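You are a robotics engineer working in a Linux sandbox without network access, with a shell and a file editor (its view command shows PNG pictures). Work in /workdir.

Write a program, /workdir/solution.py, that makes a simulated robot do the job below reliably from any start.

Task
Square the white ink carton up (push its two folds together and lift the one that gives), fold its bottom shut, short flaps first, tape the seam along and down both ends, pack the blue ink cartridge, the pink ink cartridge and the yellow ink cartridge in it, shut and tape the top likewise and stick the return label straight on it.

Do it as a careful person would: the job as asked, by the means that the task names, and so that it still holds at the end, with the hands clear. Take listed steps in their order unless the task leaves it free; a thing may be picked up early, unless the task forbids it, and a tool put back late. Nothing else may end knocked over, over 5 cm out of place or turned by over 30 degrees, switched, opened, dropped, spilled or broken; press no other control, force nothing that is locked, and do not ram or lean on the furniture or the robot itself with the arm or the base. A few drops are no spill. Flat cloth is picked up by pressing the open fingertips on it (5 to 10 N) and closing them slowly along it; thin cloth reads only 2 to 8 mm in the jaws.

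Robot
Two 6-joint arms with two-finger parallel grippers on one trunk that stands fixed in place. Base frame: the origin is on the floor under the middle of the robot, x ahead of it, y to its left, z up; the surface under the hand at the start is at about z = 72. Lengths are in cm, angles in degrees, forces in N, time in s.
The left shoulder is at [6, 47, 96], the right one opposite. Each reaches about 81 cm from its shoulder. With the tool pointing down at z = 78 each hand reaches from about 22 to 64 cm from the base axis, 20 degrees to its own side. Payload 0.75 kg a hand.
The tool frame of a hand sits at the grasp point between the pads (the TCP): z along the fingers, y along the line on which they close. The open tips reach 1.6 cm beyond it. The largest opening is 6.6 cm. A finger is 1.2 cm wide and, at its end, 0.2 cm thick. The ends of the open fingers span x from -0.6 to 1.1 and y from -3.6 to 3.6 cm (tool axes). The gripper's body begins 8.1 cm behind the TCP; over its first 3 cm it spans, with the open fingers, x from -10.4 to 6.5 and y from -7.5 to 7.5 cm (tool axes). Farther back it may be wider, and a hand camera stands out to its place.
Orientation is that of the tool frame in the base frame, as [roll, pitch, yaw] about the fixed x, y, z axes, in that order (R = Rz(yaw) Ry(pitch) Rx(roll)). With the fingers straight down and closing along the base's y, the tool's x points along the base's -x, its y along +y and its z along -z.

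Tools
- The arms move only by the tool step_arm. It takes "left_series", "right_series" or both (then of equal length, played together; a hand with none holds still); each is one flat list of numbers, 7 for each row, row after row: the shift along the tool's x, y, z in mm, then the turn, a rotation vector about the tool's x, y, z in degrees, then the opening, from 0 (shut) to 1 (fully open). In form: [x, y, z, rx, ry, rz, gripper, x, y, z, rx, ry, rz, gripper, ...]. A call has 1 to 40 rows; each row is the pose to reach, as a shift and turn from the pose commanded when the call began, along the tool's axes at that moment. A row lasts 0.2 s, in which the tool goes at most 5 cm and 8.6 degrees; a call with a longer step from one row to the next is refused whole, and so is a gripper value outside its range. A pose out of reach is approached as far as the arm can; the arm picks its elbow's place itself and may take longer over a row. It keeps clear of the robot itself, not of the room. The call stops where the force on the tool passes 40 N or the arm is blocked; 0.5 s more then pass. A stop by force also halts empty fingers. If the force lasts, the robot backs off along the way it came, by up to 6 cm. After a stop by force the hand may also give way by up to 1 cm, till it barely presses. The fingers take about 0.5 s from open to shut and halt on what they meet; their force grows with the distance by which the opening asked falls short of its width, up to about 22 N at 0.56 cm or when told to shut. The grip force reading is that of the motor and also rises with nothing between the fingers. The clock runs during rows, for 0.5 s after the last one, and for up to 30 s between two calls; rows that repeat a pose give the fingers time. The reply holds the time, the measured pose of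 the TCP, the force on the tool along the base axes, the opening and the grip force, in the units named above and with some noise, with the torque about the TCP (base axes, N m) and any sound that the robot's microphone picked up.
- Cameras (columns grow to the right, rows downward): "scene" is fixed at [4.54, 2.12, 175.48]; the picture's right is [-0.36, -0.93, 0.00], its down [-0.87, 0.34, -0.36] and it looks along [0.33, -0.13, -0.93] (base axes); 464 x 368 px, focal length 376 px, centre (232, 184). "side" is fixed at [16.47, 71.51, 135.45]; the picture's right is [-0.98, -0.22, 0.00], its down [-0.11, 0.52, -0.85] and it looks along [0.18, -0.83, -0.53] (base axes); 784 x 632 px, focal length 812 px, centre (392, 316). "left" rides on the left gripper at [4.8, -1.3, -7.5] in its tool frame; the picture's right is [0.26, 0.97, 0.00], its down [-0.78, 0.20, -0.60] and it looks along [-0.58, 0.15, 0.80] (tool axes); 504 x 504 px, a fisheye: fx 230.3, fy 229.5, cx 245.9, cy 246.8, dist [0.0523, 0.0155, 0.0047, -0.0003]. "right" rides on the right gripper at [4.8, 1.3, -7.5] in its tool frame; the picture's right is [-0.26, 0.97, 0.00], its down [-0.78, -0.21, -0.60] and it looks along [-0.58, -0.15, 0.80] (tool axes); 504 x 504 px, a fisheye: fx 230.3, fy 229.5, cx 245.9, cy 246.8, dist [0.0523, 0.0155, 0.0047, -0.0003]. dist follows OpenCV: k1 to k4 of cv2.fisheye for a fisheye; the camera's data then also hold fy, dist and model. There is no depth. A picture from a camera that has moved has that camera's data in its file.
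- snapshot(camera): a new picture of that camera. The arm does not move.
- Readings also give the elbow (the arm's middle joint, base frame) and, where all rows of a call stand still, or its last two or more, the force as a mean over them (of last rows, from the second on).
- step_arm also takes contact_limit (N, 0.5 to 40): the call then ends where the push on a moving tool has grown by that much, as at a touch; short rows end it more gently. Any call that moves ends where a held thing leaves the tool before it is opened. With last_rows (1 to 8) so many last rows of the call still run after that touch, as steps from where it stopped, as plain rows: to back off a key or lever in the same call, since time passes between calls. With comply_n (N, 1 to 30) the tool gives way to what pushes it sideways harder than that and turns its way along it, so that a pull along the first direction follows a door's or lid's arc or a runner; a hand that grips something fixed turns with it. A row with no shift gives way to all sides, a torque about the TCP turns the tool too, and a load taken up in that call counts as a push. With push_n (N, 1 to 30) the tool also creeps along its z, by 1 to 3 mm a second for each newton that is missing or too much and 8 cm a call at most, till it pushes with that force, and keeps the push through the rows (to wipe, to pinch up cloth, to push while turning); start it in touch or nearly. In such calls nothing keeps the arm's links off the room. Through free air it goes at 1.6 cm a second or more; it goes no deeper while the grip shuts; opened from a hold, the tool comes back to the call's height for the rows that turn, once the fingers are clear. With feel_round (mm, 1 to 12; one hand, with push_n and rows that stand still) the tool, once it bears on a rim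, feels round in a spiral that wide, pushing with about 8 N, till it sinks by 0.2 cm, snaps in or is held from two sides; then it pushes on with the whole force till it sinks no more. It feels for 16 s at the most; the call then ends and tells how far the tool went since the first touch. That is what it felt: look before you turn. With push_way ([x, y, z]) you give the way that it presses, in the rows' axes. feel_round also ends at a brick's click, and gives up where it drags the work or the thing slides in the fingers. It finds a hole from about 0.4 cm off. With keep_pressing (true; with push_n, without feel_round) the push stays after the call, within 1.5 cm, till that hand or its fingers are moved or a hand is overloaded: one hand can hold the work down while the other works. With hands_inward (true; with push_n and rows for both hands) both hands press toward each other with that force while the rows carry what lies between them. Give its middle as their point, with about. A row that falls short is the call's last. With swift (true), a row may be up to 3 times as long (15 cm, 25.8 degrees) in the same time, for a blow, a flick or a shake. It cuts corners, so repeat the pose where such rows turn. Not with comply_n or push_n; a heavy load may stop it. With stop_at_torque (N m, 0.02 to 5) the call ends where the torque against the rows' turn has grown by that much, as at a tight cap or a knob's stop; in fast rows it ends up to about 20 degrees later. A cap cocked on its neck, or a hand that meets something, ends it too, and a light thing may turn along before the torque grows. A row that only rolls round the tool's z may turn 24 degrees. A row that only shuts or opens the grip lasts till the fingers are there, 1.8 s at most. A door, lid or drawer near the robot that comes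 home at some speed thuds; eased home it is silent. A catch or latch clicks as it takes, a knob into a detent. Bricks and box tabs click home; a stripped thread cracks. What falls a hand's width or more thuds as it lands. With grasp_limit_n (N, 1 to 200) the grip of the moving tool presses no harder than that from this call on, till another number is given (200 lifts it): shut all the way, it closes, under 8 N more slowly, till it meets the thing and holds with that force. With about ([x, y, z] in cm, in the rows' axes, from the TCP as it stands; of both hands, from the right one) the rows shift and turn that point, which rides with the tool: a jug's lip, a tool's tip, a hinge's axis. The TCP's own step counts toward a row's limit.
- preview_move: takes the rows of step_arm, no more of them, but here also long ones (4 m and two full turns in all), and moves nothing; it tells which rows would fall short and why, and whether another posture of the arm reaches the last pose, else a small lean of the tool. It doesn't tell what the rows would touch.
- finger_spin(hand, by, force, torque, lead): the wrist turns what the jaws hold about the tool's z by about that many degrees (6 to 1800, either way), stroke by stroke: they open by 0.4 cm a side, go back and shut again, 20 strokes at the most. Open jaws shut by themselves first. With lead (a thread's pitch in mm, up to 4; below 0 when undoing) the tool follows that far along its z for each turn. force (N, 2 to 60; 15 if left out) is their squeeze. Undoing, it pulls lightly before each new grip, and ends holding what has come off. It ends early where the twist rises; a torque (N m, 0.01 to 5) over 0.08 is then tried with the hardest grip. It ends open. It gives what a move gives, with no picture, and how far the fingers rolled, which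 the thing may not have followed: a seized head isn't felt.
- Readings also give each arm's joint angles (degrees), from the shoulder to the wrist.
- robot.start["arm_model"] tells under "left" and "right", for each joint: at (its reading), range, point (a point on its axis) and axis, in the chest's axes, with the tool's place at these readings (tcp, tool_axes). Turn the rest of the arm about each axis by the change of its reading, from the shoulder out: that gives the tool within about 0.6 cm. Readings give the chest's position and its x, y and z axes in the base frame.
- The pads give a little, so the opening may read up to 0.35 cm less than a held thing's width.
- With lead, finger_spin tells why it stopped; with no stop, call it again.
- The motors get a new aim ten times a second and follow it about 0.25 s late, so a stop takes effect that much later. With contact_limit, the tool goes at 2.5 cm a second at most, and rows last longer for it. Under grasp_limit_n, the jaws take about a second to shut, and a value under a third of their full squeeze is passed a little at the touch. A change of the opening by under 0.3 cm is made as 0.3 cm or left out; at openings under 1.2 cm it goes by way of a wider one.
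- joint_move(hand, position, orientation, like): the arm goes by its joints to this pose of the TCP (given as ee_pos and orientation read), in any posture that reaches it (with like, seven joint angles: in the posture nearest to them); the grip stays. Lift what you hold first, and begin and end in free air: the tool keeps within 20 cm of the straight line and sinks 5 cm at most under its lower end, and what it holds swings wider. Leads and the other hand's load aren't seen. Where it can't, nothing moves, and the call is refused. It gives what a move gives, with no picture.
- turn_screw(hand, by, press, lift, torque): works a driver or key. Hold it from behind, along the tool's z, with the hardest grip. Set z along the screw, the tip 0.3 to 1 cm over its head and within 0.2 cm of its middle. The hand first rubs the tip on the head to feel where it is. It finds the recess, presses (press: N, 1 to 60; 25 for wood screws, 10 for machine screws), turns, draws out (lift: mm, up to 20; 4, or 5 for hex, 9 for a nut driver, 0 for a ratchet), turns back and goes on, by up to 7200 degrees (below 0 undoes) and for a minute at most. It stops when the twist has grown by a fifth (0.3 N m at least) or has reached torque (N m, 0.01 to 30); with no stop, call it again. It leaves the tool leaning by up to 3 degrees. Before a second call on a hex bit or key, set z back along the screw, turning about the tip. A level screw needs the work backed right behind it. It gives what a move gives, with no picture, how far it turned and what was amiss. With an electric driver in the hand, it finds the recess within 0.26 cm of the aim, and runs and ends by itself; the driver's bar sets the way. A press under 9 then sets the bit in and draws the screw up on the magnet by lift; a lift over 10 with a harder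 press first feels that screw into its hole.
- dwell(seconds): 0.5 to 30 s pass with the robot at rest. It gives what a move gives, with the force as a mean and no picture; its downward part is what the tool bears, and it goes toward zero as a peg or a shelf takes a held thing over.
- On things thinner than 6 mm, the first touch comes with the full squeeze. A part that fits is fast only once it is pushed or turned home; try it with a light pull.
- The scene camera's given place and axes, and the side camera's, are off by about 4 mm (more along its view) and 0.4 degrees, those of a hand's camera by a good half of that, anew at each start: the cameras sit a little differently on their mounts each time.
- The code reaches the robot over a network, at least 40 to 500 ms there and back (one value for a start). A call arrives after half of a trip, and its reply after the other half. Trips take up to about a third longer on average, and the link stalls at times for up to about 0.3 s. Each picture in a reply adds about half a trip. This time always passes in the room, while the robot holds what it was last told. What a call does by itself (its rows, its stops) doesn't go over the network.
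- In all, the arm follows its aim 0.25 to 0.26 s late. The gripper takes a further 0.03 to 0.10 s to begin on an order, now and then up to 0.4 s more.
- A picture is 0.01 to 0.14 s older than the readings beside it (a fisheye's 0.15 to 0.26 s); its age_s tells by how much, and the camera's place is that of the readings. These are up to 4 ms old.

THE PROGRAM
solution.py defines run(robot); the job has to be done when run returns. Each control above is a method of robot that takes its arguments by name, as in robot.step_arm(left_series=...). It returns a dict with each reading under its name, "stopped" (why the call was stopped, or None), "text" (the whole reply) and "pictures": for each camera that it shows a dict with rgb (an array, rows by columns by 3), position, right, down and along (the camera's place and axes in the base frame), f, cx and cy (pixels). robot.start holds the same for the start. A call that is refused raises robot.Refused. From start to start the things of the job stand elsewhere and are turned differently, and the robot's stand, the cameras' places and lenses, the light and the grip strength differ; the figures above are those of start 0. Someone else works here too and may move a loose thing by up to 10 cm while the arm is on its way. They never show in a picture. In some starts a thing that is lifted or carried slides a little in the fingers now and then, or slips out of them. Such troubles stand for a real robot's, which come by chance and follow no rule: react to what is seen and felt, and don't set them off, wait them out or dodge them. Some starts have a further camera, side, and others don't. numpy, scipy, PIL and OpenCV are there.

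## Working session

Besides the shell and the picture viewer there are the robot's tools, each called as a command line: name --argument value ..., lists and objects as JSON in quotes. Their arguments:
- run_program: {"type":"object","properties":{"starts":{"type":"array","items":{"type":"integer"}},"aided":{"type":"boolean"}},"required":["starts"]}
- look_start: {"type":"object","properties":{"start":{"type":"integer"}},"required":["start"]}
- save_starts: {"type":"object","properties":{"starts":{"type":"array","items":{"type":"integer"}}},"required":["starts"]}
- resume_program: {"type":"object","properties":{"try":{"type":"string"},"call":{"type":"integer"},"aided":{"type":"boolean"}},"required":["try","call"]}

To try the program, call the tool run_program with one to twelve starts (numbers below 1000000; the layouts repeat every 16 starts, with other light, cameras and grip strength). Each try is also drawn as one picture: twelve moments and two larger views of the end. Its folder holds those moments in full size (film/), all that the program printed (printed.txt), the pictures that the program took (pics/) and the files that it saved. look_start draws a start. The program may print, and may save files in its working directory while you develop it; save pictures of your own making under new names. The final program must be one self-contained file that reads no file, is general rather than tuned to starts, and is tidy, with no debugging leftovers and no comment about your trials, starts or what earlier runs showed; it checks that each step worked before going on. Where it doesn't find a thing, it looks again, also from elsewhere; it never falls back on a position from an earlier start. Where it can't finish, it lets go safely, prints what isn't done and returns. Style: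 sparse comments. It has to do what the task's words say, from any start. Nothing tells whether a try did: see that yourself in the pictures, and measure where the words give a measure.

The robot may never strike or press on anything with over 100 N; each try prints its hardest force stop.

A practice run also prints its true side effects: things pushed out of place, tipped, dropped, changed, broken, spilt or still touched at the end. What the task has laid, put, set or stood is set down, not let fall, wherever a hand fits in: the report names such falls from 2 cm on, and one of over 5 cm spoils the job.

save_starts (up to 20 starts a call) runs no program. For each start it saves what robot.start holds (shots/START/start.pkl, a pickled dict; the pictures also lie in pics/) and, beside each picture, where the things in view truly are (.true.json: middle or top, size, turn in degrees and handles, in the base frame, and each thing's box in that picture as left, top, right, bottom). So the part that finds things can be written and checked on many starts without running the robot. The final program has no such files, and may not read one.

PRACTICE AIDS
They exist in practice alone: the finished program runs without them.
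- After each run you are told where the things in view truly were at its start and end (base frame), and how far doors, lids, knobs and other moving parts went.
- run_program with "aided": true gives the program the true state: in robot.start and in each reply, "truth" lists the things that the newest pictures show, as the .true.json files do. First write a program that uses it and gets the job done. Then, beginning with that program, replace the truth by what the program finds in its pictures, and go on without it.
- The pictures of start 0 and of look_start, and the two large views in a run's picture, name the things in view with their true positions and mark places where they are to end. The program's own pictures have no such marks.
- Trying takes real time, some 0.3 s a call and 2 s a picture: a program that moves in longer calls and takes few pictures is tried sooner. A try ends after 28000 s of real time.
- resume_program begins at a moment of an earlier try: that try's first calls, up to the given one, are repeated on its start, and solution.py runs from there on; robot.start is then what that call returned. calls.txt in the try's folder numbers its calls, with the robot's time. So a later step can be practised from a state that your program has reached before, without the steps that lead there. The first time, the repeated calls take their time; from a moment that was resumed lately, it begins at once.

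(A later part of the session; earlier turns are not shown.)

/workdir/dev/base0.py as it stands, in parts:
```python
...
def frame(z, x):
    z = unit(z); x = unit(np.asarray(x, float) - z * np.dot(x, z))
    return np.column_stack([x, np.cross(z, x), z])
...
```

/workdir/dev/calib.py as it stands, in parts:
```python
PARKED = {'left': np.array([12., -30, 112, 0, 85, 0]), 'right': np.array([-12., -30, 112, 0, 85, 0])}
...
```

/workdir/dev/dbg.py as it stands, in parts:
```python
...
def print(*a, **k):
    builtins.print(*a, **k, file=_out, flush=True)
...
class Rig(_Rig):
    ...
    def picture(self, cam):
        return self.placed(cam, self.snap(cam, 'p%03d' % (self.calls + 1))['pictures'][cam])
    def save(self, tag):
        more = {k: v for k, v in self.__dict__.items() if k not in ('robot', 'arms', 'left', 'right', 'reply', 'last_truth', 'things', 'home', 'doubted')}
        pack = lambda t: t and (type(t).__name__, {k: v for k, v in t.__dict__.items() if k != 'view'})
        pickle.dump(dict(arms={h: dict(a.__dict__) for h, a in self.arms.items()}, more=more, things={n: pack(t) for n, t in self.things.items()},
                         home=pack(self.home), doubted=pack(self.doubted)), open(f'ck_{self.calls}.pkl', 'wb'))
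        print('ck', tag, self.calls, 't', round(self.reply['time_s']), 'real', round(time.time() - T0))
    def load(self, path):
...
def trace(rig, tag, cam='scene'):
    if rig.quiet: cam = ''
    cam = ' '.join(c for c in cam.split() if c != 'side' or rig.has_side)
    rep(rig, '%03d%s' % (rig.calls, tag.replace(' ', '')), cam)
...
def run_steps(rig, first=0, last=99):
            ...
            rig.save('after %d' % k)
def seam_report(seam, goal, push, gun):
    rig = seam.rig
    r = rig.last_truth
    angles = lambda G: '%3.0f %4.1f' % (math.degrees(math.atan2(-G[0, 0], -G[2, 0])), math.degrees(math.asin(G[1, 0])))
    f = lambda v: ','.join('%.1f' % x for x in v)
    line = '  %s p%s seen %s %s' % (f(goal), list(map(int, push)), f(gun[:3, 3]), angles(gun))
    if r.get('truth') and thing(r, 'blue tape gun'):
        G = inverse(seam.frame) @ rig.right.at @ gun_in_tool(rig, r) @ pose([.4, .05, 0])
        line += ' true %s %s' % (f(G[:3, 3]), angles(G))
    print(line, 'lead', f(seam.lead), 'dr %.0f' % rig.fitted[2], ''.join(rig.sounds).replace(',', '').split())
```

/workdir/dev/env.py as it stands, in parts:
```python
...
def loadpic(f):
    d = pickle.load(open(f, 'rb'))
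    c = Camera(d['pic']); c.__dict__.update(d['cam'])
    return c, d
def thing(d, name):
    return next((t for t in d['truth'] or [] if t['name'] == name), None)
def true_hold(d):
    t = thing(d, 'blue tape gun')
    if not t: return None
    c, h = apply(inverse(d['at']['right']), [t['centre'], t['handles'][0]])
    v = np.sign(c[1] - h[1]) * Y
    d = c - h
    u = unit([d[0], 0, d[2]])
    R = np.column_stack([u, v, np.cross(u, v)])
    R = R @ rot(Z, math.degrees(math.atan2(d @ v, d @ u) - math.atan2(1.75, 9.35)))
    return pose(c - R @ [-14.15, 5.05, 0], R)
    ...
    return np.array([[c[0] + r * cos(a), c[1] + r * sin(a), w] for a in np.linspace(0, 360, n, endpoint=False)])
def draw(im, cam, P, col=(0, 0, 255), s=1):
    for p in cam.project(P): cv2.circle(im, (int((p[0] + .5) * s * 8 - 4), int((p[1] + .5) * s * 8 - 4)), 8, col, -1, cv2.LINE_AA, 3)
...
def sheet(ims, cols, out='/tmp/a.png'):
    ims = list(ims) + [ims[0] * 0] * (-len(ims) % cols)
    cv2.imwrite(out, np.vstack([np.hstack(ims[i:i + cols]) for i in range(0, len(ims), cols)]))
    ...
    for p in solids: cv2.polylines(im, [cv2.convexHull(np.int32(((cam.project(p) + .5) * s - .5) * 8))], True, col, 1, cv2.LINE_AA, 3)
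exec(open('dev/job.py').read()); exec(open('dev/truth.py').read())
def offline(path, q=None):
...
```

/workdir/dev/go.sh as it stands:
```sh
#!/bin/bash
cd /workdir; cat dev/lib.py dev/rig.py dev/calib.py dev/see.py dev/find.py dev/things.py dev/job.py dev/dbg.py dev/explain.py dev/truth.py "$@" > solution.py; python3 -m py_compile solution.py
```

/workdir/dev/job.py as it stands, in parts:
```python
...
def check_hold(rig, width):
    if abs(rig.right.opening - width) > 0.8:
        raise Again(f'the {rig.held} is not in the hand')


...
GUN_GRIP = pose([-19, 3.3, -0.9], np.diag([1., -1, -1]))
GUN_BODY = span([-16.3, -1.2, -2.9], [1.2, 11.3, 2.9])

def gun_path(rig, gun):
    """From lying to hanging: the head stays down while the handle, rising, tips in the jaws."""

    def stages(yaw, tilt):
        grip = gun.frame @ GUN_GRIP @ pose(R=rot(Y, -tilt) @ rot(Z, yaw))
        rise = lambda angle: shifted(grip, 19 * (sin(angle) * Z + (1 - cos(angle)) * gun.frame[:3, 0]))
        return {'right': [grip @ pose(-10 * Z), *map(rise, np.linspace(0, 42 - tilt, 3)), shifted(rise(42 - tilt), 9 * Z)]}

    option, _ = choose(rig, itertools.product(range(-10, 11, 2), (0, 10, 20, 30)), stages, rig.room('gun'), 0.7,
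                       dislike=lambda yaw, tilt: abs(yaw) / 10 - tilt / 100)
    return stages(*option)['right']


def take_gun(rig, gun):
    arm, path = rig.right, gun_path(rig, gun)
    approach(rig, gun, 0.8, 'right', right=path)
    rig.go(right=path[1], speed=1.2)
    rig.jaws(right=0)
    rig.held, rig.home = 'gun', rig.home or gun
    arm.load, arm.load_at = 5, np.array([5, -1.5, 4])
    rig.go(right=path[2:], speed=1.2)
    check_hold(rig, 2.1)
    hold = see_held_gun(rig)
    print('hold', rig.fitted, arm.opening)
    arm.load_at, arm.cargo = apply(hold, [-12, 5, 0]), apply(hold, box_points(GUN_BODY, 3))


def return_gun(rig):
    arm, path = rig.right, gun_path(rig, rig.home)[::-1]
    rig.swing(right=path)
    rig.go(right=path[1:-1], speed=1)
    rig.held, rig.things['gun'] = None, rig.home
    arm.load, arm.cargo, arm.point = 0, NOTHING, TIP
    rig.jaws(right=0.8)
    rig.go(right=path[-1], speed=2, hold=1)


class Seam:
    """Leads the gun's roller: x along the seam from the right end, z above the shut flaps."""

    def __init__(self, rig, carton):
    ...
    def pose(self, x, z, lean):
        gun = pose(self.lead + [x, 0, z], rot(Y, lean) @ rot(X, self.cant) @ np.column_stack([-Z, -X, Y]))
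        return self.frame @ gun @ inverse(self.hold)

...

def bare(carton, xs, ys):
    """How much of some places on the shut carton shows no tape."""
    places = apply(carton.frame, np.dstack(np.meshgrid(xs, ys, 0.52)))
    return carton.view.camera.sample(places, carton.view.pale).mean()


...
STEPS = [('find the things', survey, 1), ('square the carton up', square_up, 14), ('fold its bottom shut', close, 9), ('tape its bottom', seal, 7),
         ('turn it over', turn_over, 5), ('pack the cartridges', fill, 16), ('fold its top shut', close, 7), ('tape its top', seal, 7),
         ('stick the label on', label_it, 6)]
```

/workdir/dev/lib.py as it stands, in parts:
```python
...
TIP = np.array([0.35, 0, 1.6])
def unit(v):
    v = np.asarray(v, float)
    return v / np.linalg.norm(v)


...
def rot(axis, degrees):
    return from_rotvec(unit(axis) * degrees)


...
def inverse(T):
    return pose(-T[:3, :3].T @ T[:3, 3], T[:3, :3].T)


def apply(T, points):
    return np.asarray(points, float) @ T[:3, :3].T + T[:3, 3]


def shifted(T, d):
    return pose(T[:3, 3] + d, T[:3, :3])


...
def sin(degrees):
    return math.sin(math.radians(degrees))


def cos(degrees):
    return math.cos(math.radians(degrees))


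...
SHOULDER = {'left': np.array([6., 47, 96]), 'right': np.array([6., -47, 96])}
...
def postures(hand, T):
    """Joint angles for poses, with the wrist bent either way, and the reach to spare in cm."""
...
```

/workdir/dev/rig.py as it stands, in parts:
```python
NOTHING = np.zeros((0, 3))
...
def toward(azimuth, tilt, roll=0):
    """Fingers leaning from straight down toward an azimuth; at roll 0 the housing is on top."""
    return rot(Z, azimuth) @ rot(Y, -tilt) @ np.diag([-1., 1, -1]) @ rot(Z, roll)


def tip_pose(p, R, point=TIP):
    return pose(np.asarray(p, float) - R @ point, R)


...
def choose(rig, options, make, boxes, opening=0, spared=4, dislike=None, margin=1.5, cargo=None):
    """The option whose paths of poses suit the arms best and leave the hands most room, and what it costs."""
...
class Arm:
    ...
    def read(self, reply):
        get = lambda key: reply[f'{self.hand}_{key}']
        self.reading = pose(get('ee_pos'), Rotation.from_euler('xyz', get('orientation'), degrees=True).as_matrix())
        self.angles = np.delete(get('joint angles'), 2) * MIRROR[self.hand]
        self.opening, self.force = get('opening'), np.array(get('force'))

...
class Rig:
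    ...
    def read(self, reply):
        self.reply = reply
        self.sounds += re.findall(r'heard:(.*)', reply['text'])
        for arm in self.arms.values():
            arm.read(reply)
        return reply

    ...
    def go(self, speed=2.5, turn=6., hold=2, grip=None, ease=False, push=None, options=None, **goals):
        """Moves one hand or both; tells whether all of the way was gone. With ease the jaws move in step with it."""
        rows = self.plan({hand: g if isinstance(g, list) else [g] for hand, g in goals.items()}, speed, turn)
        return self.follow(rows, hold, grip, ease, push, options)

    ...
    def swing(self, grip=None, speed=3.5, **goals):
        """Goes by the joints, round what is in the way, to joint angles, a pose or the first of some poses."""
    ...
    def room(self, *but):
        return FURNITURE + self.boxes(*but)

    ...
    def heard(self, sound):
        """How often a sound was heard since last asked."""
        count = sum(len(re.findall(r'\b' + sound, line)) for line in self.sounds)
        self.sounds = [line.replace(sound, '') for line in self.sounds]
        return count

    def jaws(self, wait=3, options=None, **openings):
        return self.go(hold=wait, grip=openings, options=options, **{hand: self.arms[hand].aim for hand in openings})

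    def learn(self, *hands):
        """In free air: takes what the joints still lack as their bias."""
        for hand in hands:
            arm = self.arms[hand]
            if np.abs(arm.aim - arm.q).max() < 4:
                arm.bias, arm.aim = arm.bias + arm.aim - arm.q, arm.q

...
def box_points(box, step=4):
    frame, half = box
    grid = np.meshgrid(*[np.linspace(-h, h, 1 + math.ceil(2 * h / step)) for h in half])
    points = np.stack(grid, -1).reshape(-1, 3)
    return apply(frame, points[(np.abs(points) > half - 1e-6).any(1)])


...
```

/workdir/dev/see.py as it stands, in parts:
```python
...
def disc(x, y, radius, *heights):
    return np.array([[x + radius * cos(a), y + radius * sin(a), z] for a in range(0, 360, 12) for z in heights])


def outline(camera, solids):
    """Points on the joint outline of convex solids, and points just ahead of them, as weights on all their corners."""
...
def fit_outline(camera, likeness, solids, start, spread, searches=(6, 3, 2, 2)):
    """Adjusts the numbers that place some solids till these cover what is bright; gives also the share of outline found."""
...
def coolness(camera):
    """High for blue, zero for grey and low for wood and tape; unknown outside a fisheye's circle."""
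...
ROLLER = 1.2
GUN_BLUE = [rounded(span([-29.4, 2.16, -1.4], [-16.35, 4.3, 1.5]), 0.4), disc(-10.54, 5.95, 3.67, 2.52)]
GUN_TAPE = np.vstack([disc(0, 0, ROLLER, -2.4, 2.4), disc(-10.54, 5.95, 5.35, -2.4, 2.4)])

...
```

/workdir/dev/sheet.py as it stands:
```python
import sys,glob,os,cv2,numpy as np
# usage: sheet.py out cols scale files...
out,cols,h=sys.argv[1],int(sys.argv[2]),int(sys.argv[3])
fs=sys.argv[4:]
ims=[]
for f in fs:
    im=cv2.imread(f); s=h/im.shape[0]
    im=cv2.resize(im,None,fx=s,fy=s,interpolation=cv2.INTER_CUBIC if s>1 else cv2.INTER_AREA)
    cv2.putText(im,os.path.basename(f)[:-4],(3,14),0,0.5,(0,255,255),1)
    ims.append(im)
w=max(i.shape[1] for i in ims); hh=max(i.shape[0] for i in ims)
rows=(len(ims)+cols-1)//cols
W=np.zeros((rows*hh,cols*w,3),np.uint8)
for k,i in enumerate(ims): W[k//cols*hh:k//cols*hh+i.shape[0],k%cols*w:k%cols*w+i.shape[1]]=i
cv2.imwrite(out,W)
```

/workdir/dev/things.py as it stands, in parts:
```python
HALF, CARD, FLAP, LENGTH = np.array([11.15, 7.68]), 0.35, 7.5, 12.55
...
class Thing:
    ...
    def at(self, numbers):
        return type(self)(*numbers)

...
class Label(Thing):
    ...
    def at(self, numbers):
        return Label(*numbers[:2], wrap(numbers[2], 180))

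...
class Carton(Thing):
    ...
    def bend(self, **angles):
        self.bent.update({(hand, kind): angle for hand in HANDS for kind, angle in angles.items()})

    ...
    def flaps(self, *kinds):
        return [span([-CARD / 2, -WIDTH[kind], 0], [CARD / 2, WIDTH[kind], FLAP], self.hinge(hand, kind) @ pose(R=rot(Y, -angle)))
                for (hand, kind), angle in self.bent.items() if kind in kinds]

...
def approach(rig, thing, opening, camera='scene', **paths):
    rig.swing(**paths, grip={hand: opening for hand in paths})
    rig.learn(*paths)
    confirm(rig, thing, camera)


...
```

View /tmp/a.png

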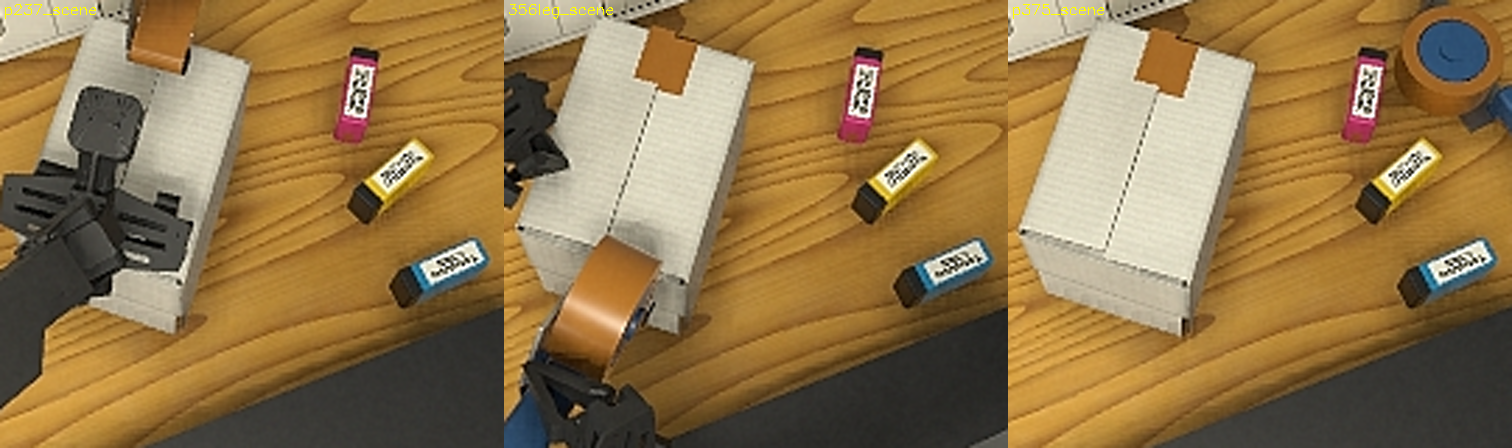

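```bash
cd /workdir; cat > /tmp/g1.py <<'E'
exec(open('/workdir/dev/env.py').read())
rig = offline('078_start0/ck_232.pkl')
F = shifted(rig.things['carton'].frame, 0.52*Z)
hold = lambda x: pose([0.35, x[1], 0.5], rot(Y, x[2]) @ rot(Z, x[3]) @ rot(X, x[4] + 180)) @ pose([-x[0], -3.25, -x[5]])
ims=[]
for n in (239,245,247,251,253,257,259,261,265,277,290,302,314,320,336,346):
    c,d = loadpic(f'runs/078_start0/p{n}_right.pkl')
    tool = d['at']['right']; t = thing(d,'blue tape gun')
    solids = lambda x: [apply(tool @ hold(x), part) for part in GUN_BLUE]
    line = '%d' % n
    for sp in (0.001, 0.5):
        x, share = max((fit_outline(c, coolness(c), solids, [-19.2, 0, droop, 0, -2.5, -1.65], [0.5, 0.2, 10, 3, 1+4*sp, sp], (40, 25, 12, 6, 3, 2)) for droop in (-44, -34)), key=lambda f: f[1])
        G = tool @ hold(x)
        ec = (apply(G, [-14.15, 5.05, 0]) - t['centre']) @ F[:3,:3]; eh = (apply(G, [-23.5, 3.3, 0]) - t['handles'][0]) @ F[:3,:3]
        line += ' | %s %.2f dc %s dh %s tilt %.0f/%d y %.1f' % (x.round(1), share, ec.round(1), eh.round(1), math.degrees(math.acos(G[2,2])), t['tilt'], (inverse(F)@G)[1,3])
    print(re.sub(' +',' ',line))
    if n in (239,247,257,336):
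        im = c.rgb[...,::-1].copy()
        here,_ = outline(c, solids(x)); draw(im, c, here @ np.vstack(solids(x)))
        draw(im, c, apply(G, disc(-10.54,5.95,5.35,2.4,-2.4)), (0,255,0))
        ims.append(im)
sheet(ims,2)
E
python3 /tmp/g1.py
```

```text
239 | [-18.3 0. -47.8 0.3 -0.5 -1.6] 0.21 dc [-0.2 0.2 0.1] dh [-0.3 0.4 0.1] tilt 90/89 y -0.1 | [-18.6 -0. -46.9 -0.3 0.1 -1.4] 0.24 dc [-0.2 0.1 -0.2] dh [-0.2 0.1 -0.2] tilt 89/89 y -0.1Traceback (most recent call last):
  File "/tmp/g1.py", line 19, in <module>
    here,_ = outline(c, solids(x)); draw(im, c, here @ np.vstack(solids(x)))
                                    ~~~~^^^^^^^^^^^^^^^^^^^^^^^^^^^^^^^^^^^^
  File "<string>", line 39, in draw
  File "<string>", line 37, in path
AttributeError: 'numpy.ndarray' object has no attribute 'room'
```

View /tmp/a.png

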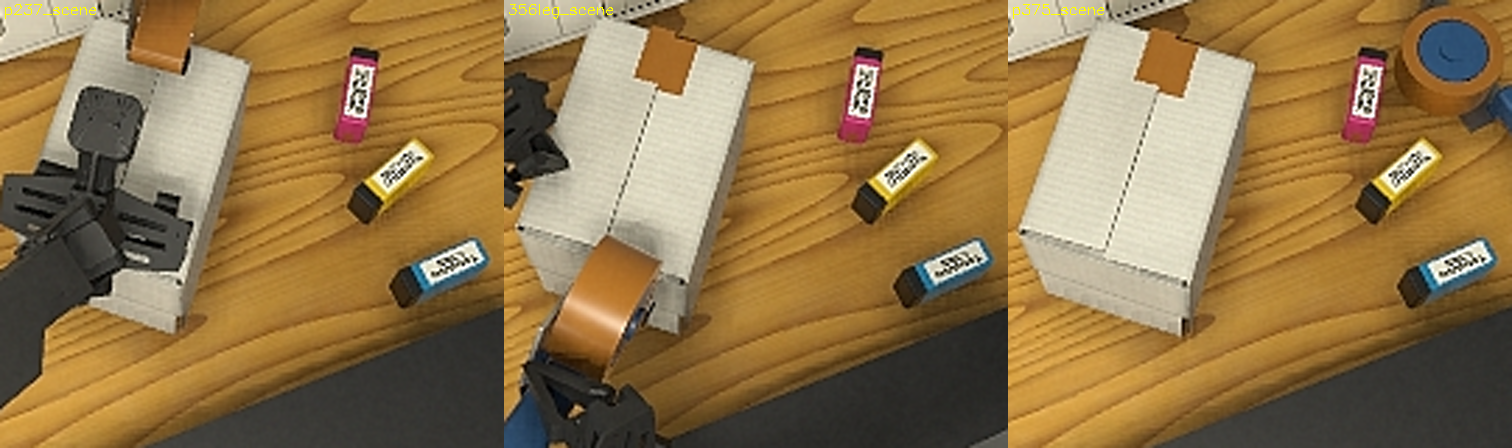

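```bash
cd /workdir; sed -i 's/^def draw(im, cam/def dots(im, cam/' dev/env.py; sed -i 's/draw(im/dots(im/g' /tmp/g1.py; python3 /tmp/g1.py
```

```text
239 | [-18.3 0. -47.8 0.3 -0.5 -1.6] 0.21 dc [-0.2 0.2 0.1] dh [-0.3 0.4 0.1] tilt 90/89 y -0.1 | [-18.6 -0. -46.9 -0.3 0.1 -1.4] 0.24 dc [-0.2 0.1 -0.2] dh [-0.2 0.1 -0.2] tilt 89/89 y -0.1
245 | [-18.4 0.1 -46.6 -6.5 -2.1 -1.6] 0.21 dc [-0.2 0.2 0.1] dh [-0.3 0.4 0.2] tilt 88/87 y 0.2 | [-18.7 0.1 -45.6 -7.1 -1.5 -1.4] 0.24 dc [-0.2 0.1 -0.1] dh [-0.2 0.1 -0.1] tilt 87/87 y 0.3
247 | [-18.5 0.1 -42.8 -7.8 -7.4 -1.6] 0.23 dc [-0.1 0.2 0. ] dh [-0.2 0.3 0.1] tilt 86/85 y 1.3 | [-18.7 0. -42. -8. -7. -1.4] 0.25 dc [-0.2 0. -0.2] dh [-0.2 0. -0.1] tilt 85/85 y 1.4
251 | [-18.6 0.1 -39.6 -8.3 -10.4 -1.6] 0.22 dc [-0.1 0.1 -0. ] dh [-0.2 0.3 -0. ] tilt 88/88 y 0.6 | [-18.7 0.1 -39.2 -8.6 -10. -1.5] 0.23 dc [-0.2 0. -0.2] dh [-0.1 0.1 -0.2] tilt 88/88 y 0.5
253 | [-18.6 0.1 -40.1 -5.7 -6.4 -1.6] 0.21 dc [-0.2 0.1 -0.1] dh [-0.2 0.2 -0.1] tilt 89/88 y 0.4 | [-18.8 0. -39.8 -6. -6.1 -1.5] 0.21 dc [-0.2 0. -0.2] dh [-0.2 0. -0.2] tilt 89/88 y 0.4
257 | [-18.7 0.1 -40. -5.6 -6.2 -1.6] 0.21 dc [-0.2 0.1 -0. ] dh [-0.3 0.2 0. ] tilt 89/88 y 0.4 | [-18.8 0. -39.8 -5.8 -5.9 -1.6] 0.22 dc [-0.3 0.1 -0.1] dh [-0.3 0.1 -0.1] tilt 88/88 y 0.3
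259 | [-18.7 0.1 -39.1 -4.3 -5.5 -1.6] 0.20 dc [-0.2 0.1 -0.1] dh [-0.3 0.2 -0. ] tilt 87/87 y 0.6 | [-18.8 0. -38.8 -4.5 -5.2 -1.5] 0.21 dc [-0.2 0. -0.2] dh [-0.3 0.1 -0.1] tilt 87/87 y 0.6
261 | [-18.6 0.1 -38.2 0.4 -0.6 -1.6] 0.20 dc [-0.2 0.1 -0. ] dh [-0.2 0.3 -0. ] tilt 86/85 y 0.8 | [-18.7 0. -37.4 0.4 -0.4 -1.5] 0.20 dc [-0.2 0.1 -0.1] dh [-0.2 0.1 -0.2] tilt 85/85 y 0.9
265 | [-18.6 0. -37.8 0.8 -0.6 -1.6] 0.19 dc [-0.2 0.1 -0. ] dh [-0.3 0.3 -0. ] tilt 87/86 y 0.9 | [-18.7 -0. -37.1 0.6 -0.2 -1.5] 0.20 dc [-0.3 -0. -0.1] dh [-0.3 0.1 -0.2] tilt 86/86 y 0.9
277 | [-18.5 0. -37. 1.1 -0.2 -1.6] 0.17 dc [-0.2 0.1 0.1] dh [-0.2 0.4 0.1] tilt 87/86 y 1.1 | [-18.7 -0.1 -36.1 1.1 0.3 -1.5] 0.19 dc [-0.3 0. -0. ] dh [-0.3 0.1 -0. ] tilt 86/86 y 1.2
290 | [-18.6 0. -36.8 1.1 -0.2 -1.6] 0.17 dc [-0.2 0. 0.1] dh [-0.2 0.3 0.1] tilt 88/86 y 1.0 | [-18.7 -0.1 -36.1 1. 0.3 -1.5] 0.18 dc [-0.3 -0. -0. ] dh [-0.3 0.1 -0.1] tilt 87/86 y 1.0
302 | [-18.5 0.1 -35.5 -1.3 -0.4 -1.6] 0.16 dc [-0.2 0. 0.1] dh [-0.2 0.3 0.2] tilt 88/87 y 1.6 | [-18.8 -0. -34.6 -1.4 0.4 -1.4] 0.17 dc [-0.4 -0.1 -0. ] dh [-0.4 -0. 0. ] tilt 88/87 y 1.6
314 | [-18.5 0.1 -32.3 -3.3 -2.1 -1.6] 0.15 dc [-0.1 0.1 0.2] dh [-0.2 0.3 0.3] tilt 88/88 y 2.5 | [-18.7 -0.1 -32.3 -3.8 -1.1 -1.4] 0.16 dc [-0.3 -0.1 0.1] dh [-0.4 0. 0.2] tilt 89/88 y 2.2
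320 | [-18.6 0. -35.6 0.1 -0. -1.6] 0.17 dc [-0.2 0. 0.3] dh [-0.2 0.2 0.2] tilt 93/92 y 1.1 | [-18.8 -0.1 -34.3 0.3 0.6 -1.4] 0.17 dc [-0.3 -0.1 0.2] dh [-0.4 -0.1 0.3] tilt 93/92 y 1.3
336 | [-18.8 -0.1 -34.8 7.2 4.4 -1.6] 0.14 dc [-0.2 -0. 0.2] dh [-0.2 0.3 0.2] tilt 95/94 y 1.2 | [-18.9 -0.1 -33.7 7.2 4.6 -1.5] 0.15 dc [-0.3 -0.1 0.2] dh [-0.3 0. 0.2] tilt 95/94 y 1.4
346 | [-18.9 -0.1 -34.2 8.5 4.7 -1.6] 0.14 dc [-0.2 -0.1 0.2] dh [-0.2 0.3 0.2] tilt 95/95 y 1.2 | [-18.9 -0.1 -33.3 8.4 5.1 -1.5] 0.14 dc [-0.3 -0.1 0.2] dh [-0.3 0.1 0.2] tilt 95/95 y 1.4
```

View /tmp/a.png

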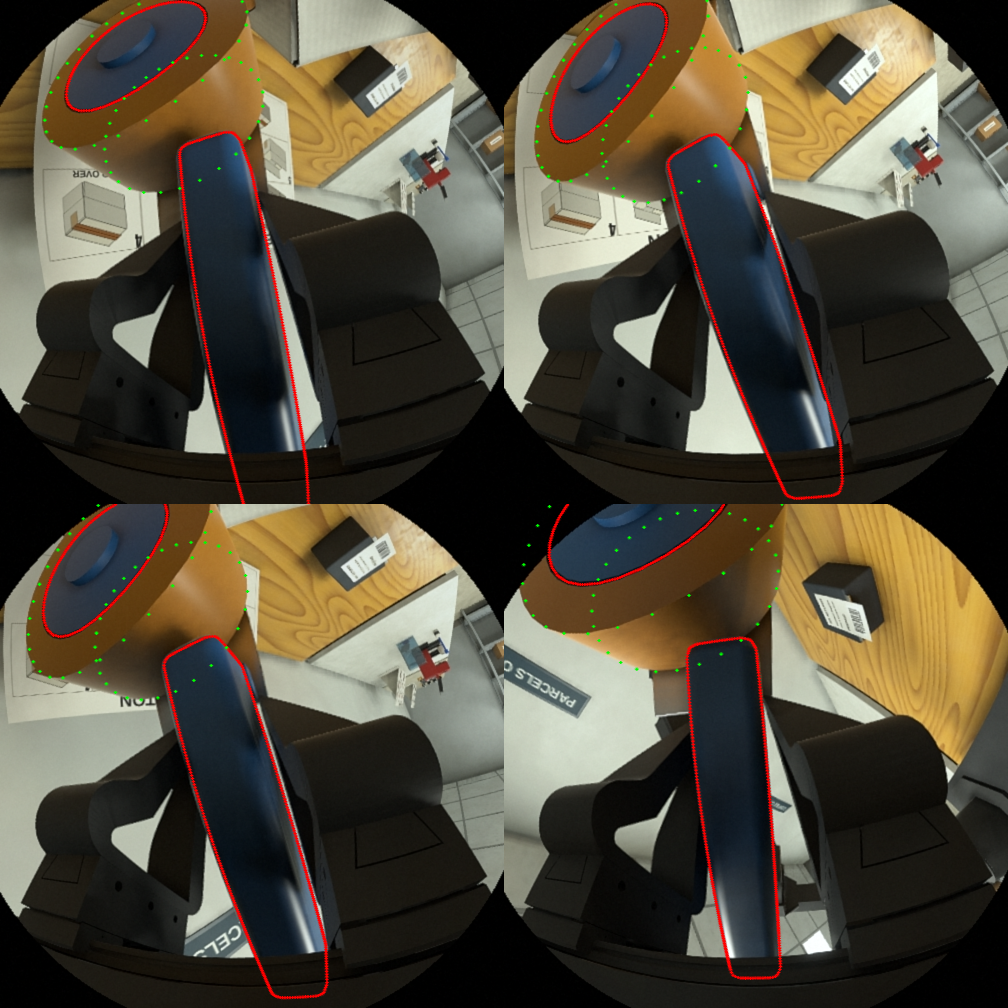

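```bash
cd /workdir; grep -n "" runs/078_start9/out.txt | sed -n '/#### 3/,$p' | head -16 | cut -c1-260; grep -A22 -E '^#(207|208|209|210)$' runs/078_start9/replies.txt | grep -E '^#|right_(ee_pos|force|joint|elbow)|stop|heard|reach' | head -30 | cut -c1-200; ls runs/078_start9/film; sed -n 205,214p runs/078_start9/calls.txt
```

```text
99:#### 3 tape its bottom
100:find q0.92 carton 38.6,-6.7,128.2,87.8,87,54,94,57 err -0.5,-0.1,0.2,-2.2,nan,nan,nan,nan | off 0.0,-0.0,-0.0 
101:  bare 0.87516147
102:  choose steer [-1.  1. 40.  0.] 0.6
103:confirm q0.92 carton 38.6,-6.7,128.1,88.2,89,52,94,53 err -0.7,0.2,0.1,0.3,1,3,1,4 | off 0.0,0.0,-0.0 scene
104:193steered l 38.2,1.9,86.8 lag -0.1,0.1,0.1 F 2,-1,0 | r 45.9,-20.2,86.8 lag -0.0,0.2,0.1 F 0,-1,0 |  C=[37.6, -15.1, 84.7]/-37/90 bb=49 bt=1 fb=50 ft=1 lb=89 LW=87 rb=94
105:ck round 194 t 479 real 704
106:find q0.92 carton 41.8,-9.0,143.4,86.5,81,60,94,52 err -0.4,-0.1,0.4,-3.5,nan,nan,nan,3 | off -0.2,-0.0,0.4 
107:  bare 0.87742096
108:confirm q0.90 carton 41.8,-8.9,142.4,88.5,81,51,94,57 err -0.7,0.3,-0.6,1.1,-8,2,1,7 | off 0.0,0.2,-1.0 scene
109:200held l 38.1,-6.2,90.4 lag -0.3,0.2,-0.3 F 3,-2,12 | r 29.9,-52.4,107.6 lag -0.0,0.4,0.4 F 1,-0,-0 |  C=[37.6, -15.1, 84.7]/-37/90 bb=88 bt=1 fb=87 ft=1 lb=90 LW=87 rb=94
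110:  choose gun_path [10  0] 4.4 | r strain 3.4 q [   0.   39.   32.   -0.   55. -167.]..[   1.   49.   75.    0.   99. -167.] spare 1.0
111:confirm q0.79 gun 76.1,-50.5,357.1 err -0.4,0.3,0.1 | off -0.1,0.2,-0.0 right
112:hold [-19.06  -0.15 -48.73   0.59  -0.46   0.16] 2.18
113:ck gun 208 t 520 real 777
114:  !! 210 ['stopped in row 7 (right hand): the arm was blocked; the commanded pose is now the measured one']
#207
right_ee_pos: [62.85, -46.98, 95.72]
right_force: [9.7, 0.0, -1.6]
right_joint angles: [1.2, 49.9, 0.0, 30.8, -3.5, 98.0, -165.3]
right_elbow: [32.82, -46.42, 110.79]
#210
right_ee_pos: [63.33, -39.87, 94.63]
right_force: [-7.6, -1.0, -4.8]
right_joint angles: [5.7, 49.9, 0.0, 32.8, 3.9, 93.8, -130.7]
right_elbow: [32.69, -44.31, 110.7]
stops so far: 1
stopped in row 7 (right hand): the arm was blocked; the commanded pose is now the measured one
00_0s.png
01_70s.png
02_106s.png
03_167s.png
04_259s.png
05_336s.png
06_377s.png
07_427s.png
08_484s.png
09_547s.png
10_567s.png
11_595s.png
205 512.5 s step_arm
206 514.8 s step_arm
207 520.4 s step_arm
208 520.6 s snapshot
209 521.2 s snapshot
210 523.8 s step_arm
211 526.2 s step_arm
212 527.7 s step_arm
213 533.9 s step_arm
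214 534.1 s snapshot
```

```bash
cd /workdir; python3 dev/sheet.py /tmp/a.png 3 420 runs/078_start9/p209_right.png runs/078_start9/p214_scene.png runs/078_start9/film/09_547s.png; sed -n 115,122p runs/078_start9/out.txt | cut -c1-200
```

```text
Again: an arm did not get where it should.
ck round 212 t 528 real 788
find q0.96 carton 43.9,-11.2,142.0,109.9,90,90,90,90 err 1.7,-2.2,-1.0,19.9,nan,nan,nan,nan | off 2.1,-2.2,-1.4 
  bare 0.8091792
  choose steer [-1.  1. 60.  0.] 0.7
confirm q0.95 carton 42.6,-9.9,140.5,97.0,90,90,90,90 err 0.1,-0.6,-2.5,9.6,-0,37,-4,nan | off -1.3,1.3,-1.5 scene
Again: the carton has moved.
ck round 220 t 552 real 814
```

View /tmp/a.png

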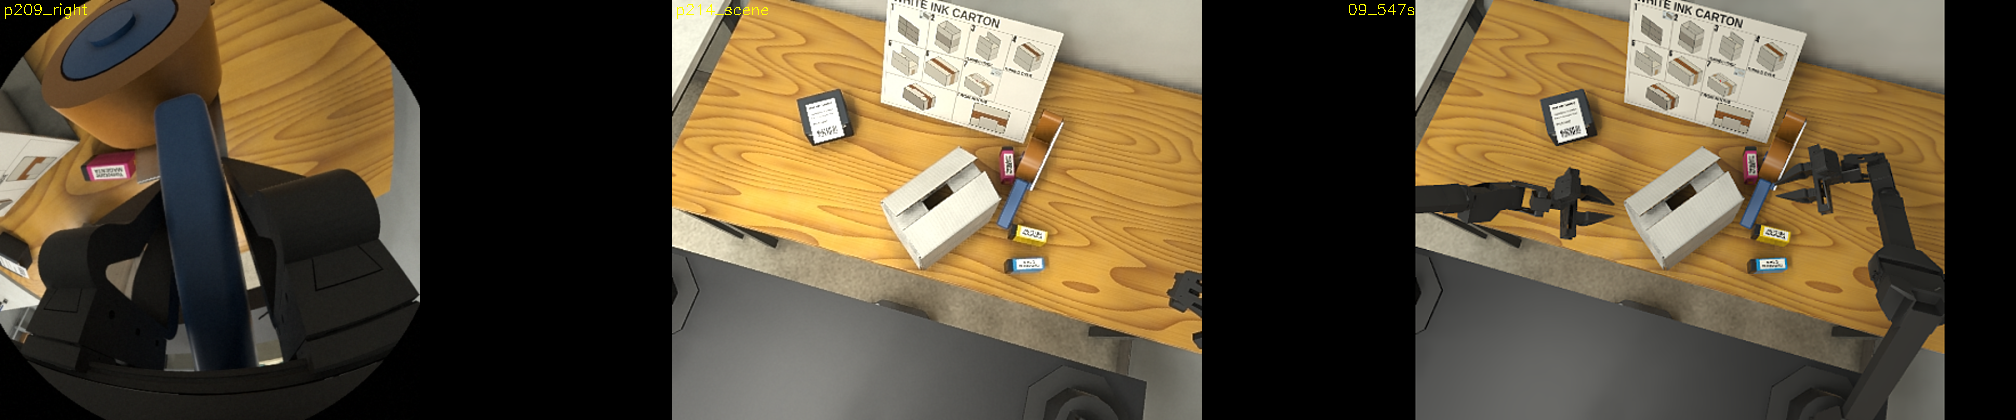

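```bash
cd /workdir; grep -n -A4 "gun_path \[.* 10\]" runs/078_start0/out.txt | head -8 | cut -c1-200; ls runs/078_start0/p53*right.png runs/078_start0/p54*right.png | head -5; python3 dev/sheet.py /tmp/a.png 3 400 $(ls runs/078_start0/p53*right.png runs/078_start0/p54*right.png | head -6)
```

```text
267:  choose gun_path [-6 10] 1.5
268-confirm q0.90 gun 57.8,-49.3,7.4 err 0.1,0.0,0.4 | off -0.0,-0.2,-0.2 right
269-hold [-18.79  -0.01  -8.09  -1.34  -2.27   0.07] 2.19
270-ck gun 536 t 1136 real 2032
271-  !! refused
runs/078_start0/p532_right.png
runs/078_start0/p536_right.png
runs/078_start0/p537_right.png
runs/078_start0/p542_right.png
runs/078_start0/p545_right.png
```

View /tmp/a.png

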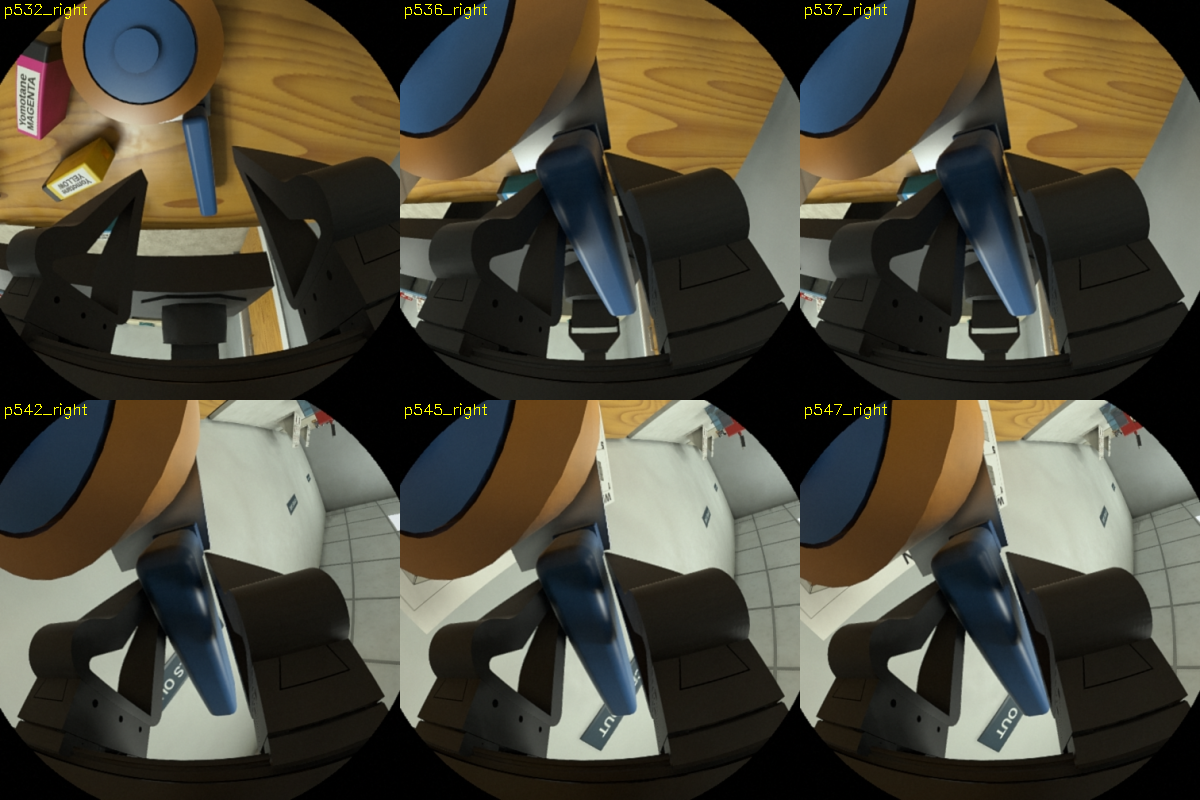

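```bash
cd /workdir; cp dev/job.py dev/job_078.py; python3 - <<'E'
import re
s=open('dev/see.py').read()
a=s.index('GUN_TAPE =')
s=s[:a]+'''

def see_held_gun(rig, *droops):
    """The gun's frame, which lies in its roller, in the tool's, and its droop; the handle turns, slides and twists between the pads."""
    camera, tool = rig.picture('right'), rig.right.at
    hold = lambda x: pose([0.35, x[1], 0.5], rot(Y, -x[0]) @ rot(Z, x[2]) @ rot(X, x[3] + 180)) @ pose([x[4], -3.25, x[5]])
    solids, likeness = lambda x: [apply(tool @ hold(x), part) for part in GUN_BLUE], coolness(camera)
    x, share = max((fit_outline(camera, likeness, solids, [droop, 0, 0, 0, 18.8, 1.5], [10, 0.2, 4, 3, 0.5, 0.5], (40, 25, 12, 6, 3, 2))
                    for droop in droops), key=lambda fit: fit[1])
    rig.fitted = np.r_[x, share]  #D
    return hold(x), x[0]
'''
open('dev/see.py','w').write(s)
s=open('dev/job.py').read()
a,b=s.index('def gun_path'),s.index('def bare(')
s=s[:a]+'''def gun_path(rig, gun):
    """From lying to hanging: the head stays down while the handle, rising, tips in the jaws."""

    def stages(yaw, back):
        grip = gun.frame @ GUN_GRIP @ pose(R=rot(Z, yaw))
        rise = lambda angle: shifted(grip, 19 * sin(angle) * Z + (19 - back) * (1 - cos(angle)) * gun.frame[:3, 0])
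        inward = unit((SHOULDER['right'] - grip[:3, 3]) * [1, 1, 0])
        return {'right': [grip @ pose(-10 * Z), *map(rise, (0, 23, 46)), shifted(rise(46), 9 * Z + back / 3 * inward)]}

    option, _ = choose(rig, itertools.product(range(-10, 11, 2), (0, 10, 20)), stages, rig.room('gun'), 0.7,
                       dislike=lambda yaw, back: abs(yaw) / 10 + back / 100)
    return stages(*option)['right']


def take_gun(rig, gun):
    arm, path = rig.right, gun_path(rig, gun)
    approach(rig, gun, 0.8, 'right', right=path)
    rig.go(right=path[1], speed=1.2)
    rig.jaws(right=0, options={'grasp_limit_n': 12})
    rig.held, rig.home = 'gun', rig.home or gun
    arm.load, arm.load_at = 2.5, TIP
    rig.go(right=path[2:4], speed=1.2, hold=1)
    rig.jaws(right=0, wait=1, options={'grasp_limit_n': 200})
    arm.load, arm.load_at = 5, np.array([5, -1.5, 4])
    rig.go(right=path[4], speed=1.2)


def return_gun(rig):
    arm, path = rig.right, gun_path(rig, rig.home)[::-1]
    rig.swing(right=path)
    rig.go(right=path[1:-1], speed=1)
    rig.held, rig.things['gun'] = None, rig.home
    arm.load, arm.cargo, arm.point = 0, NOTHING, TIP
    rig.jaws(right=0.8)
    rig.go(right=path[-1], speed=2, hold=1)


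class Seam:
    """Leads the gun's roller: x along the seam from the right end, z above the shut flaps."""

    def __init__(self, rig, carton):
        self.rig, self.frame = rig, shifted(carton.frame, 0.52 * Z)
        self.look(46, 34, 20)

    def look(self, *droops):
        arm = self.rig.right
        check_hold(self.rig, 2.1)
        self.hold, self.droop = see_held_gun(self.rig, *droops)
        arm.point, arm.load_at, arm.cargo = self.hold[:3, 3], apply(self.hold, [-12, 5, 0]), apply(self.hold, box_points(GUN_BODY, 3))
        self.at, goal = (apply(inverse(self.frame) @ tool, arm.point) for tool in (arm.at, arm.goal))
        self.lag = goal - self.at

    def pose(self, place, lean):
        return self.frame @ pose(place, rot(Y, lean) @ np.column_stack([-Z, -X, Y])) @ inverse(self.hold)

    def roll(self, x, z, lean, push=0 * Z, via=(), sideways=9.):
        """Goes one step with the gun as it now sits in the jaws; tells whether tape was heard to run."""
        goal = np.array([x, self.at[1] - np.clip(self.at[1], -sideways, sideways), z])
        pressed = push.any() & (np.arange(3) == np.abs(push).argmax())
        lead = np.where(pressed, self.at - goal, self.lag).clip(-1, 1)
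        way = [self.pose(lead + [x, 0, z], lean) for x, z, lean in via] + [self.pose(lead + goal, lean)]
        self.rig.go(right=way, push={'right': self.frame[:3, :3] @ push}, speed=0.6, hold=2)
        self.look(self.droop)
        seam_report(self, (x, z, lean), push)
        return self.rig.heard('rip') > 0

    def hover(self, x, z, lean, via=()):
        for _ in range(3):
            self.roll(x, z, lean, via=via)
            if np.linalg.norm(self.at - [x, 0, z]) < 0.45:
                break
            via = ()


def tape(rig, carton, gun):
    """The left hand holds the flaps down, first astride the seam and then beside it, while the right one runs the gun."""
    top = shifted(carton.frame, 0.52 * Z)
    middle = lambda z: top @ tip_pose([5, 0, z], toward(180, 40))
    approach(rig, carton, 1, left=[middle(9), middle(0)])
    rig.go(left=middle(0.2), speed=1, hold=1)
    rig.go(left=middle(0.2), push={'left': -14 * Z}, hold=1)
    trace(rig, 'held', 'side scene')
    take_gun(rig, gun)
    rig.save('gun')
    run_gun(rig, carton)
    return_gun(rig)


def run_gun(rig, carton):
    top, end = shifted(carton.frame, 0.52 * Z), HALF[0] + CARD / 2 + ROLLER
    middle = lambda z: top @ tip_pose([5, 0, z], toward(180, 40))
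    side = lambda z: top @ tip_pose([4, -5.6, z], toward(123, 40, -90))
    seam = Seam(rig, carton)
    carton.bend(short=90, long=90)
    rig.swing(right=[seam.pose([x, 0, z], lean) for x, z, lean in ((-end - 3, 6, -15), (-end, -5, -15), (0, ROLLER, 15), (end, 0, 54), (end, -5, 56))], speed=2.5)
    rig.learn('right')
    seam.look(seam.droop)
    seam.hover(-end - 1, -5.2, -15)
    for force in (3, 4, 5, 6, 7, 8):
        if seam.roll(-end, seam.at[2], -15, force * X, sideways=0):
            break
    for z in (-3.8, -2.3, -0.8):
        seam.roll(-end, z, -15, force * X + Z, sideways=0.4)
    trace(rig, 'leg', 'side scene')
    seam.hover(-10.6, 1.9, -8, via=[(-end - 0.6, -0.4, -15), (-end - 0.3, 2, -12)])
    rig.save('top')
    seam.roll(-10.6, ROLLER, -8, -6 * Z, sideways=0)
    for x in np.linspace(-10.6, 10.4, 8)[1:]:
        seam.roll(x, ROLLER, np.interp(x, [-10, 10], [-8, 28]), X - 6 * Z, sideways=1)
        if -5 < x < -2:
            rig.go(left=middle(4), push={'left': 0 * Z}, hold=0)
            rig.go(left=[side(3), side(0.2)], grip={'left': 0}, ease=True, speed=1.5, hold=1)
            rig.go(left=side(0.2), push={'left': -14 * Z}, hold=1)
    rig.save('end')
    seam.hover(end + 0.8, -1.5, 56, via=[(10.8, 1.9, 32), (end + 0.6, 1, 56)])
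    for force in (3, 4, 5):
        if seam.roll(end, seam.at[2], 56, -force * X, sideways=0):
            break
    for z in (-2.8, -4.1, -5.4):
        seam.roll(end, z, 56, -force * X - Z, sideways=0.4)
    trace(rig, 'leg', 'side scene')
    rig.save('leg')
    for lean in (46, 38, 30, 22):
        seam.roll(end, seam.at[2], lean, -4 * X, sideways=0)
        if rig.heard('snap'):
            break
    rig.go(right=[seam.pose([end + 3, 0, -5], 40), seam.pose([end + 3.5, 0, 6], 40)], push={'right': 0 * Z}, speed=1.5, hold=1)
    rig.go(left=side(9), push={'left': 0 * Z}, hold=1)
    trace(rig, 'taped', 'side scene')


'''+s[b:]
open('dev/job.py','w').write(s)
s=open('dev/dbg.py').read()
a=s.index('def seam_report')
s=s[:a]+'''def seam_report(seam, goal, push):
    rig = seam.rig
    G = inverse(seam.frame) @ rig.right.at @ seam.hold
    f = lambda v, n=1: ','.join('%.*f' % (n, x) for x in v)
    print(' %d %s p%s at %s ang %.0f,%.0f,%.0f' % (rig.calls, f(goal), f(push[::2], 0), f(seam.at), math.degrees(math.atan2(-G[0, 0], -G[2, 0])), math.degrees(math.asin(G[1, 0])), math.degrees(math.asin(G[1, 1]))),
          'lag', f(seam.lag), 'fit', f(rig.fitted[[0, 2, 3]], 0), f(rig.fitted[4:6]), '%.2f' % rig.fitted[6], 'o%.2f F' % rig.right.opening, f(rig.right.force @ seam.frame[:3, :3], 0), *''.join(rig.sounds).replace(',', '').split())
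'''
open('dev/dbg.py','w').write(s)
E
cat > dev/e52.py <<'E'
def run(robot):
    t = robot.start['time_s']
    cks = {590: '078_start0/ck_232.pkl', 479: '078_start9/ck_194.pkl'}
    rig = Rig(robot).load(cks[min(cks, key=lambda k: abs(k - t))])
    if rig.held:
        run_gun(rig, rig.things['carton'])
        return_gun(rig)
    else:
        STEPS[3] = (*STEPS[3][:2], 1)
        run_steps(rig, 3, 3)
    rig.swing(**PARKED)
    trace(rig, 'end', 'side scene')
E
bash dev/go.sh dev/e52.py; cat > /tmp/g2.py <<'E'
exec(open('/workdir/dev/env.py').read())
LOUD=1
for ck in ('078_start9/ck_194.pkl','078_start0/ck_218.pkl'):
    rig = offline(ck)
    print(rig.things['gun'].numbers)
    for T in gun_path(rig, rig.things['gun']): print(T[:3,3], postures('right', T)[1])
E
python3 /tmp/g2.py
```

```text
[ 76.2  -50.76 357.07]
  choose gun_path [10 10] 2.3 | r strain 1.2
[ 57.39 -46.49  84.  ] 8.581582069122632
[ 57.39 -46.49  74.  ] 9.155813550977534
[ 58.11 -46.53  81.42] 8.203321171667191
[ 60.14 -46.63  87.67] 5.215993028651141
[ 56.8  -46.66  96.67] 5.7543165232709015
[ 55.35 -52.58  -0.99]
  choose gun_path [-10   0] 2.4 | r strain 1.4 q [ -4.   3. 104.  -0.  25. 167.]..[ -3.  24. 131.   0.  73. 168.] spare 18.9
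[ 36.41 -48.95  84.  ] 29.091351348478486
[ 36.41 -48.95  74.  ] 30.048800500438787
[ 37.92 -48.98  81.42] 28.155849370063244
[ 42.21 -49.05  87.67] 22.498914546733474
[ 42.21 -49.05  96.67] 18.85985498798415
```

resume_program --try "078_start0" --call 232 --aided true

```text
start 0: the program ran to its end; ended at 746 s after 84 calls; force stops 0; side effects: none; picture: runs/079_start0/film.png
truly, at the start (base frame, cm): white ink carton middle [37.8, 0.0, 72.2], turned -90.0 degrees; blue ink cartridge middle [24.3, -34.0, 74.6], turned 3.0 degrees; white ink carton inside top [33.3, 0.0, 79.8], turned -90.0 degrees; pink ink cartridge middle [45.3, -34.6, 74.6], turned -123.0 degrees; yellow ink cartridge middle [35.0, -33.7, 74.6], turned 21.0 degrees; return label middle [45.3, 25.5, 79.5], turned -90.0 degrees; white ink carton left wall middle [37.8, 3.5, 72.8], turned to 2.0 degrees (shut 90.0, open 0.0); white ink carton left bottom flap middle [29.3, 3.5, 72.8], turned to 0.0 degrees (shut 90.0, open 0.0); white ink carton front bottom flap middle [28.9, 0.0, 72.2], turned to 0.0 degrees (shut 90.0, open 0.0); white ink carton left top flap middle [46.3, 3.5, 72.8], turned to 0.0 degrees (shut 90.0, open 0.0); blue tape gun middle [41.2, -47.3, 74.9], turned -2.0 degrees; white ink carton front top flap middle [46.7, 0.0, 72.2], turned to 0.0 degrees (shut 90.0, open 0.0); white ink carton right bottom flap middle [29.3, -18.5, 72.4], turned to -0.0 degrees (shut 90.0, open 0.0); white ink carton back wall middle [37.8, -15.0, 73.1], turned to 178.0 degrees (shut 90.0, open 0.0); white ink carton back bottom flap middle [28.9, -15.0, 73.1], turned to 0.0 degrees (shut 90.0, open 0.0); label feeder middle [47.9, 25.5, 75.7], turned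 -90.0 degrees
truly, at the end (base frame, cm): white ink carton middle [37.1, -14.5, 84.6], turned -37.0 degrees; blue ink cartridge middle [24.3, -34.0, 74.6], turned 3.0 degrees; white ink carton inside top [41.7, -8.4, 89.1], turned -37.0 degrees; pink ink cartridge middle [45.3, -34.6, 74.6], turned -123.0 degrees; yellow ink cartridge middle [35.0, -33.7, 74.6], turned 21.0 degrees; return label middle [45.3, 25.5, 79.5], turned -90.0 degrees; blue tape gun middle [42.9, -46.0, 74.9], turned 9.0 degrees
truly, parts that move: white ink carton left wall turns from 90 (shut) to 0 (open) degrees: 2 at the start, 2 to 132 on the way, 87.4 at the end; white ink carton left bottom flap turns from 90 (shut) to 0 (open) degrees: 0 at the start, -0.4 to 161.5 on the way, 96.8 at the end; white ink carton front bottom flap turns from 90 (shut) to 0 (open) degrees: 0 at the start, -2.1 to 90.4 on the way, 90.3 at the end; white ink carton left top flap turns from 90 (shut) to 0 (open) degrees: 0 at the start, 0 to 0 on the way, 0 at the end; white ink carton front top flap turns from 90 (shut) to 0 (open) degrees: 0 at the start, -1.2 to 3.8 on the way, 0.6 at the end; white ink carton right bottom flap turns from 90 (shut) to 0 (open) degrees: -0 at the start, -0.5 to 152 on the way, 91 at the end; white ink carton back wall turns from 90 (shut) to 0 (open) degrees: 178 at the start, 48 to 178 on the way, 92.6 at the end; white ink carton back bottom flap turns from 90 (shut) to 0 (open) degrees: 0 at the start, -1.8 to 90.4 on the way, 90.3 at the end
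```

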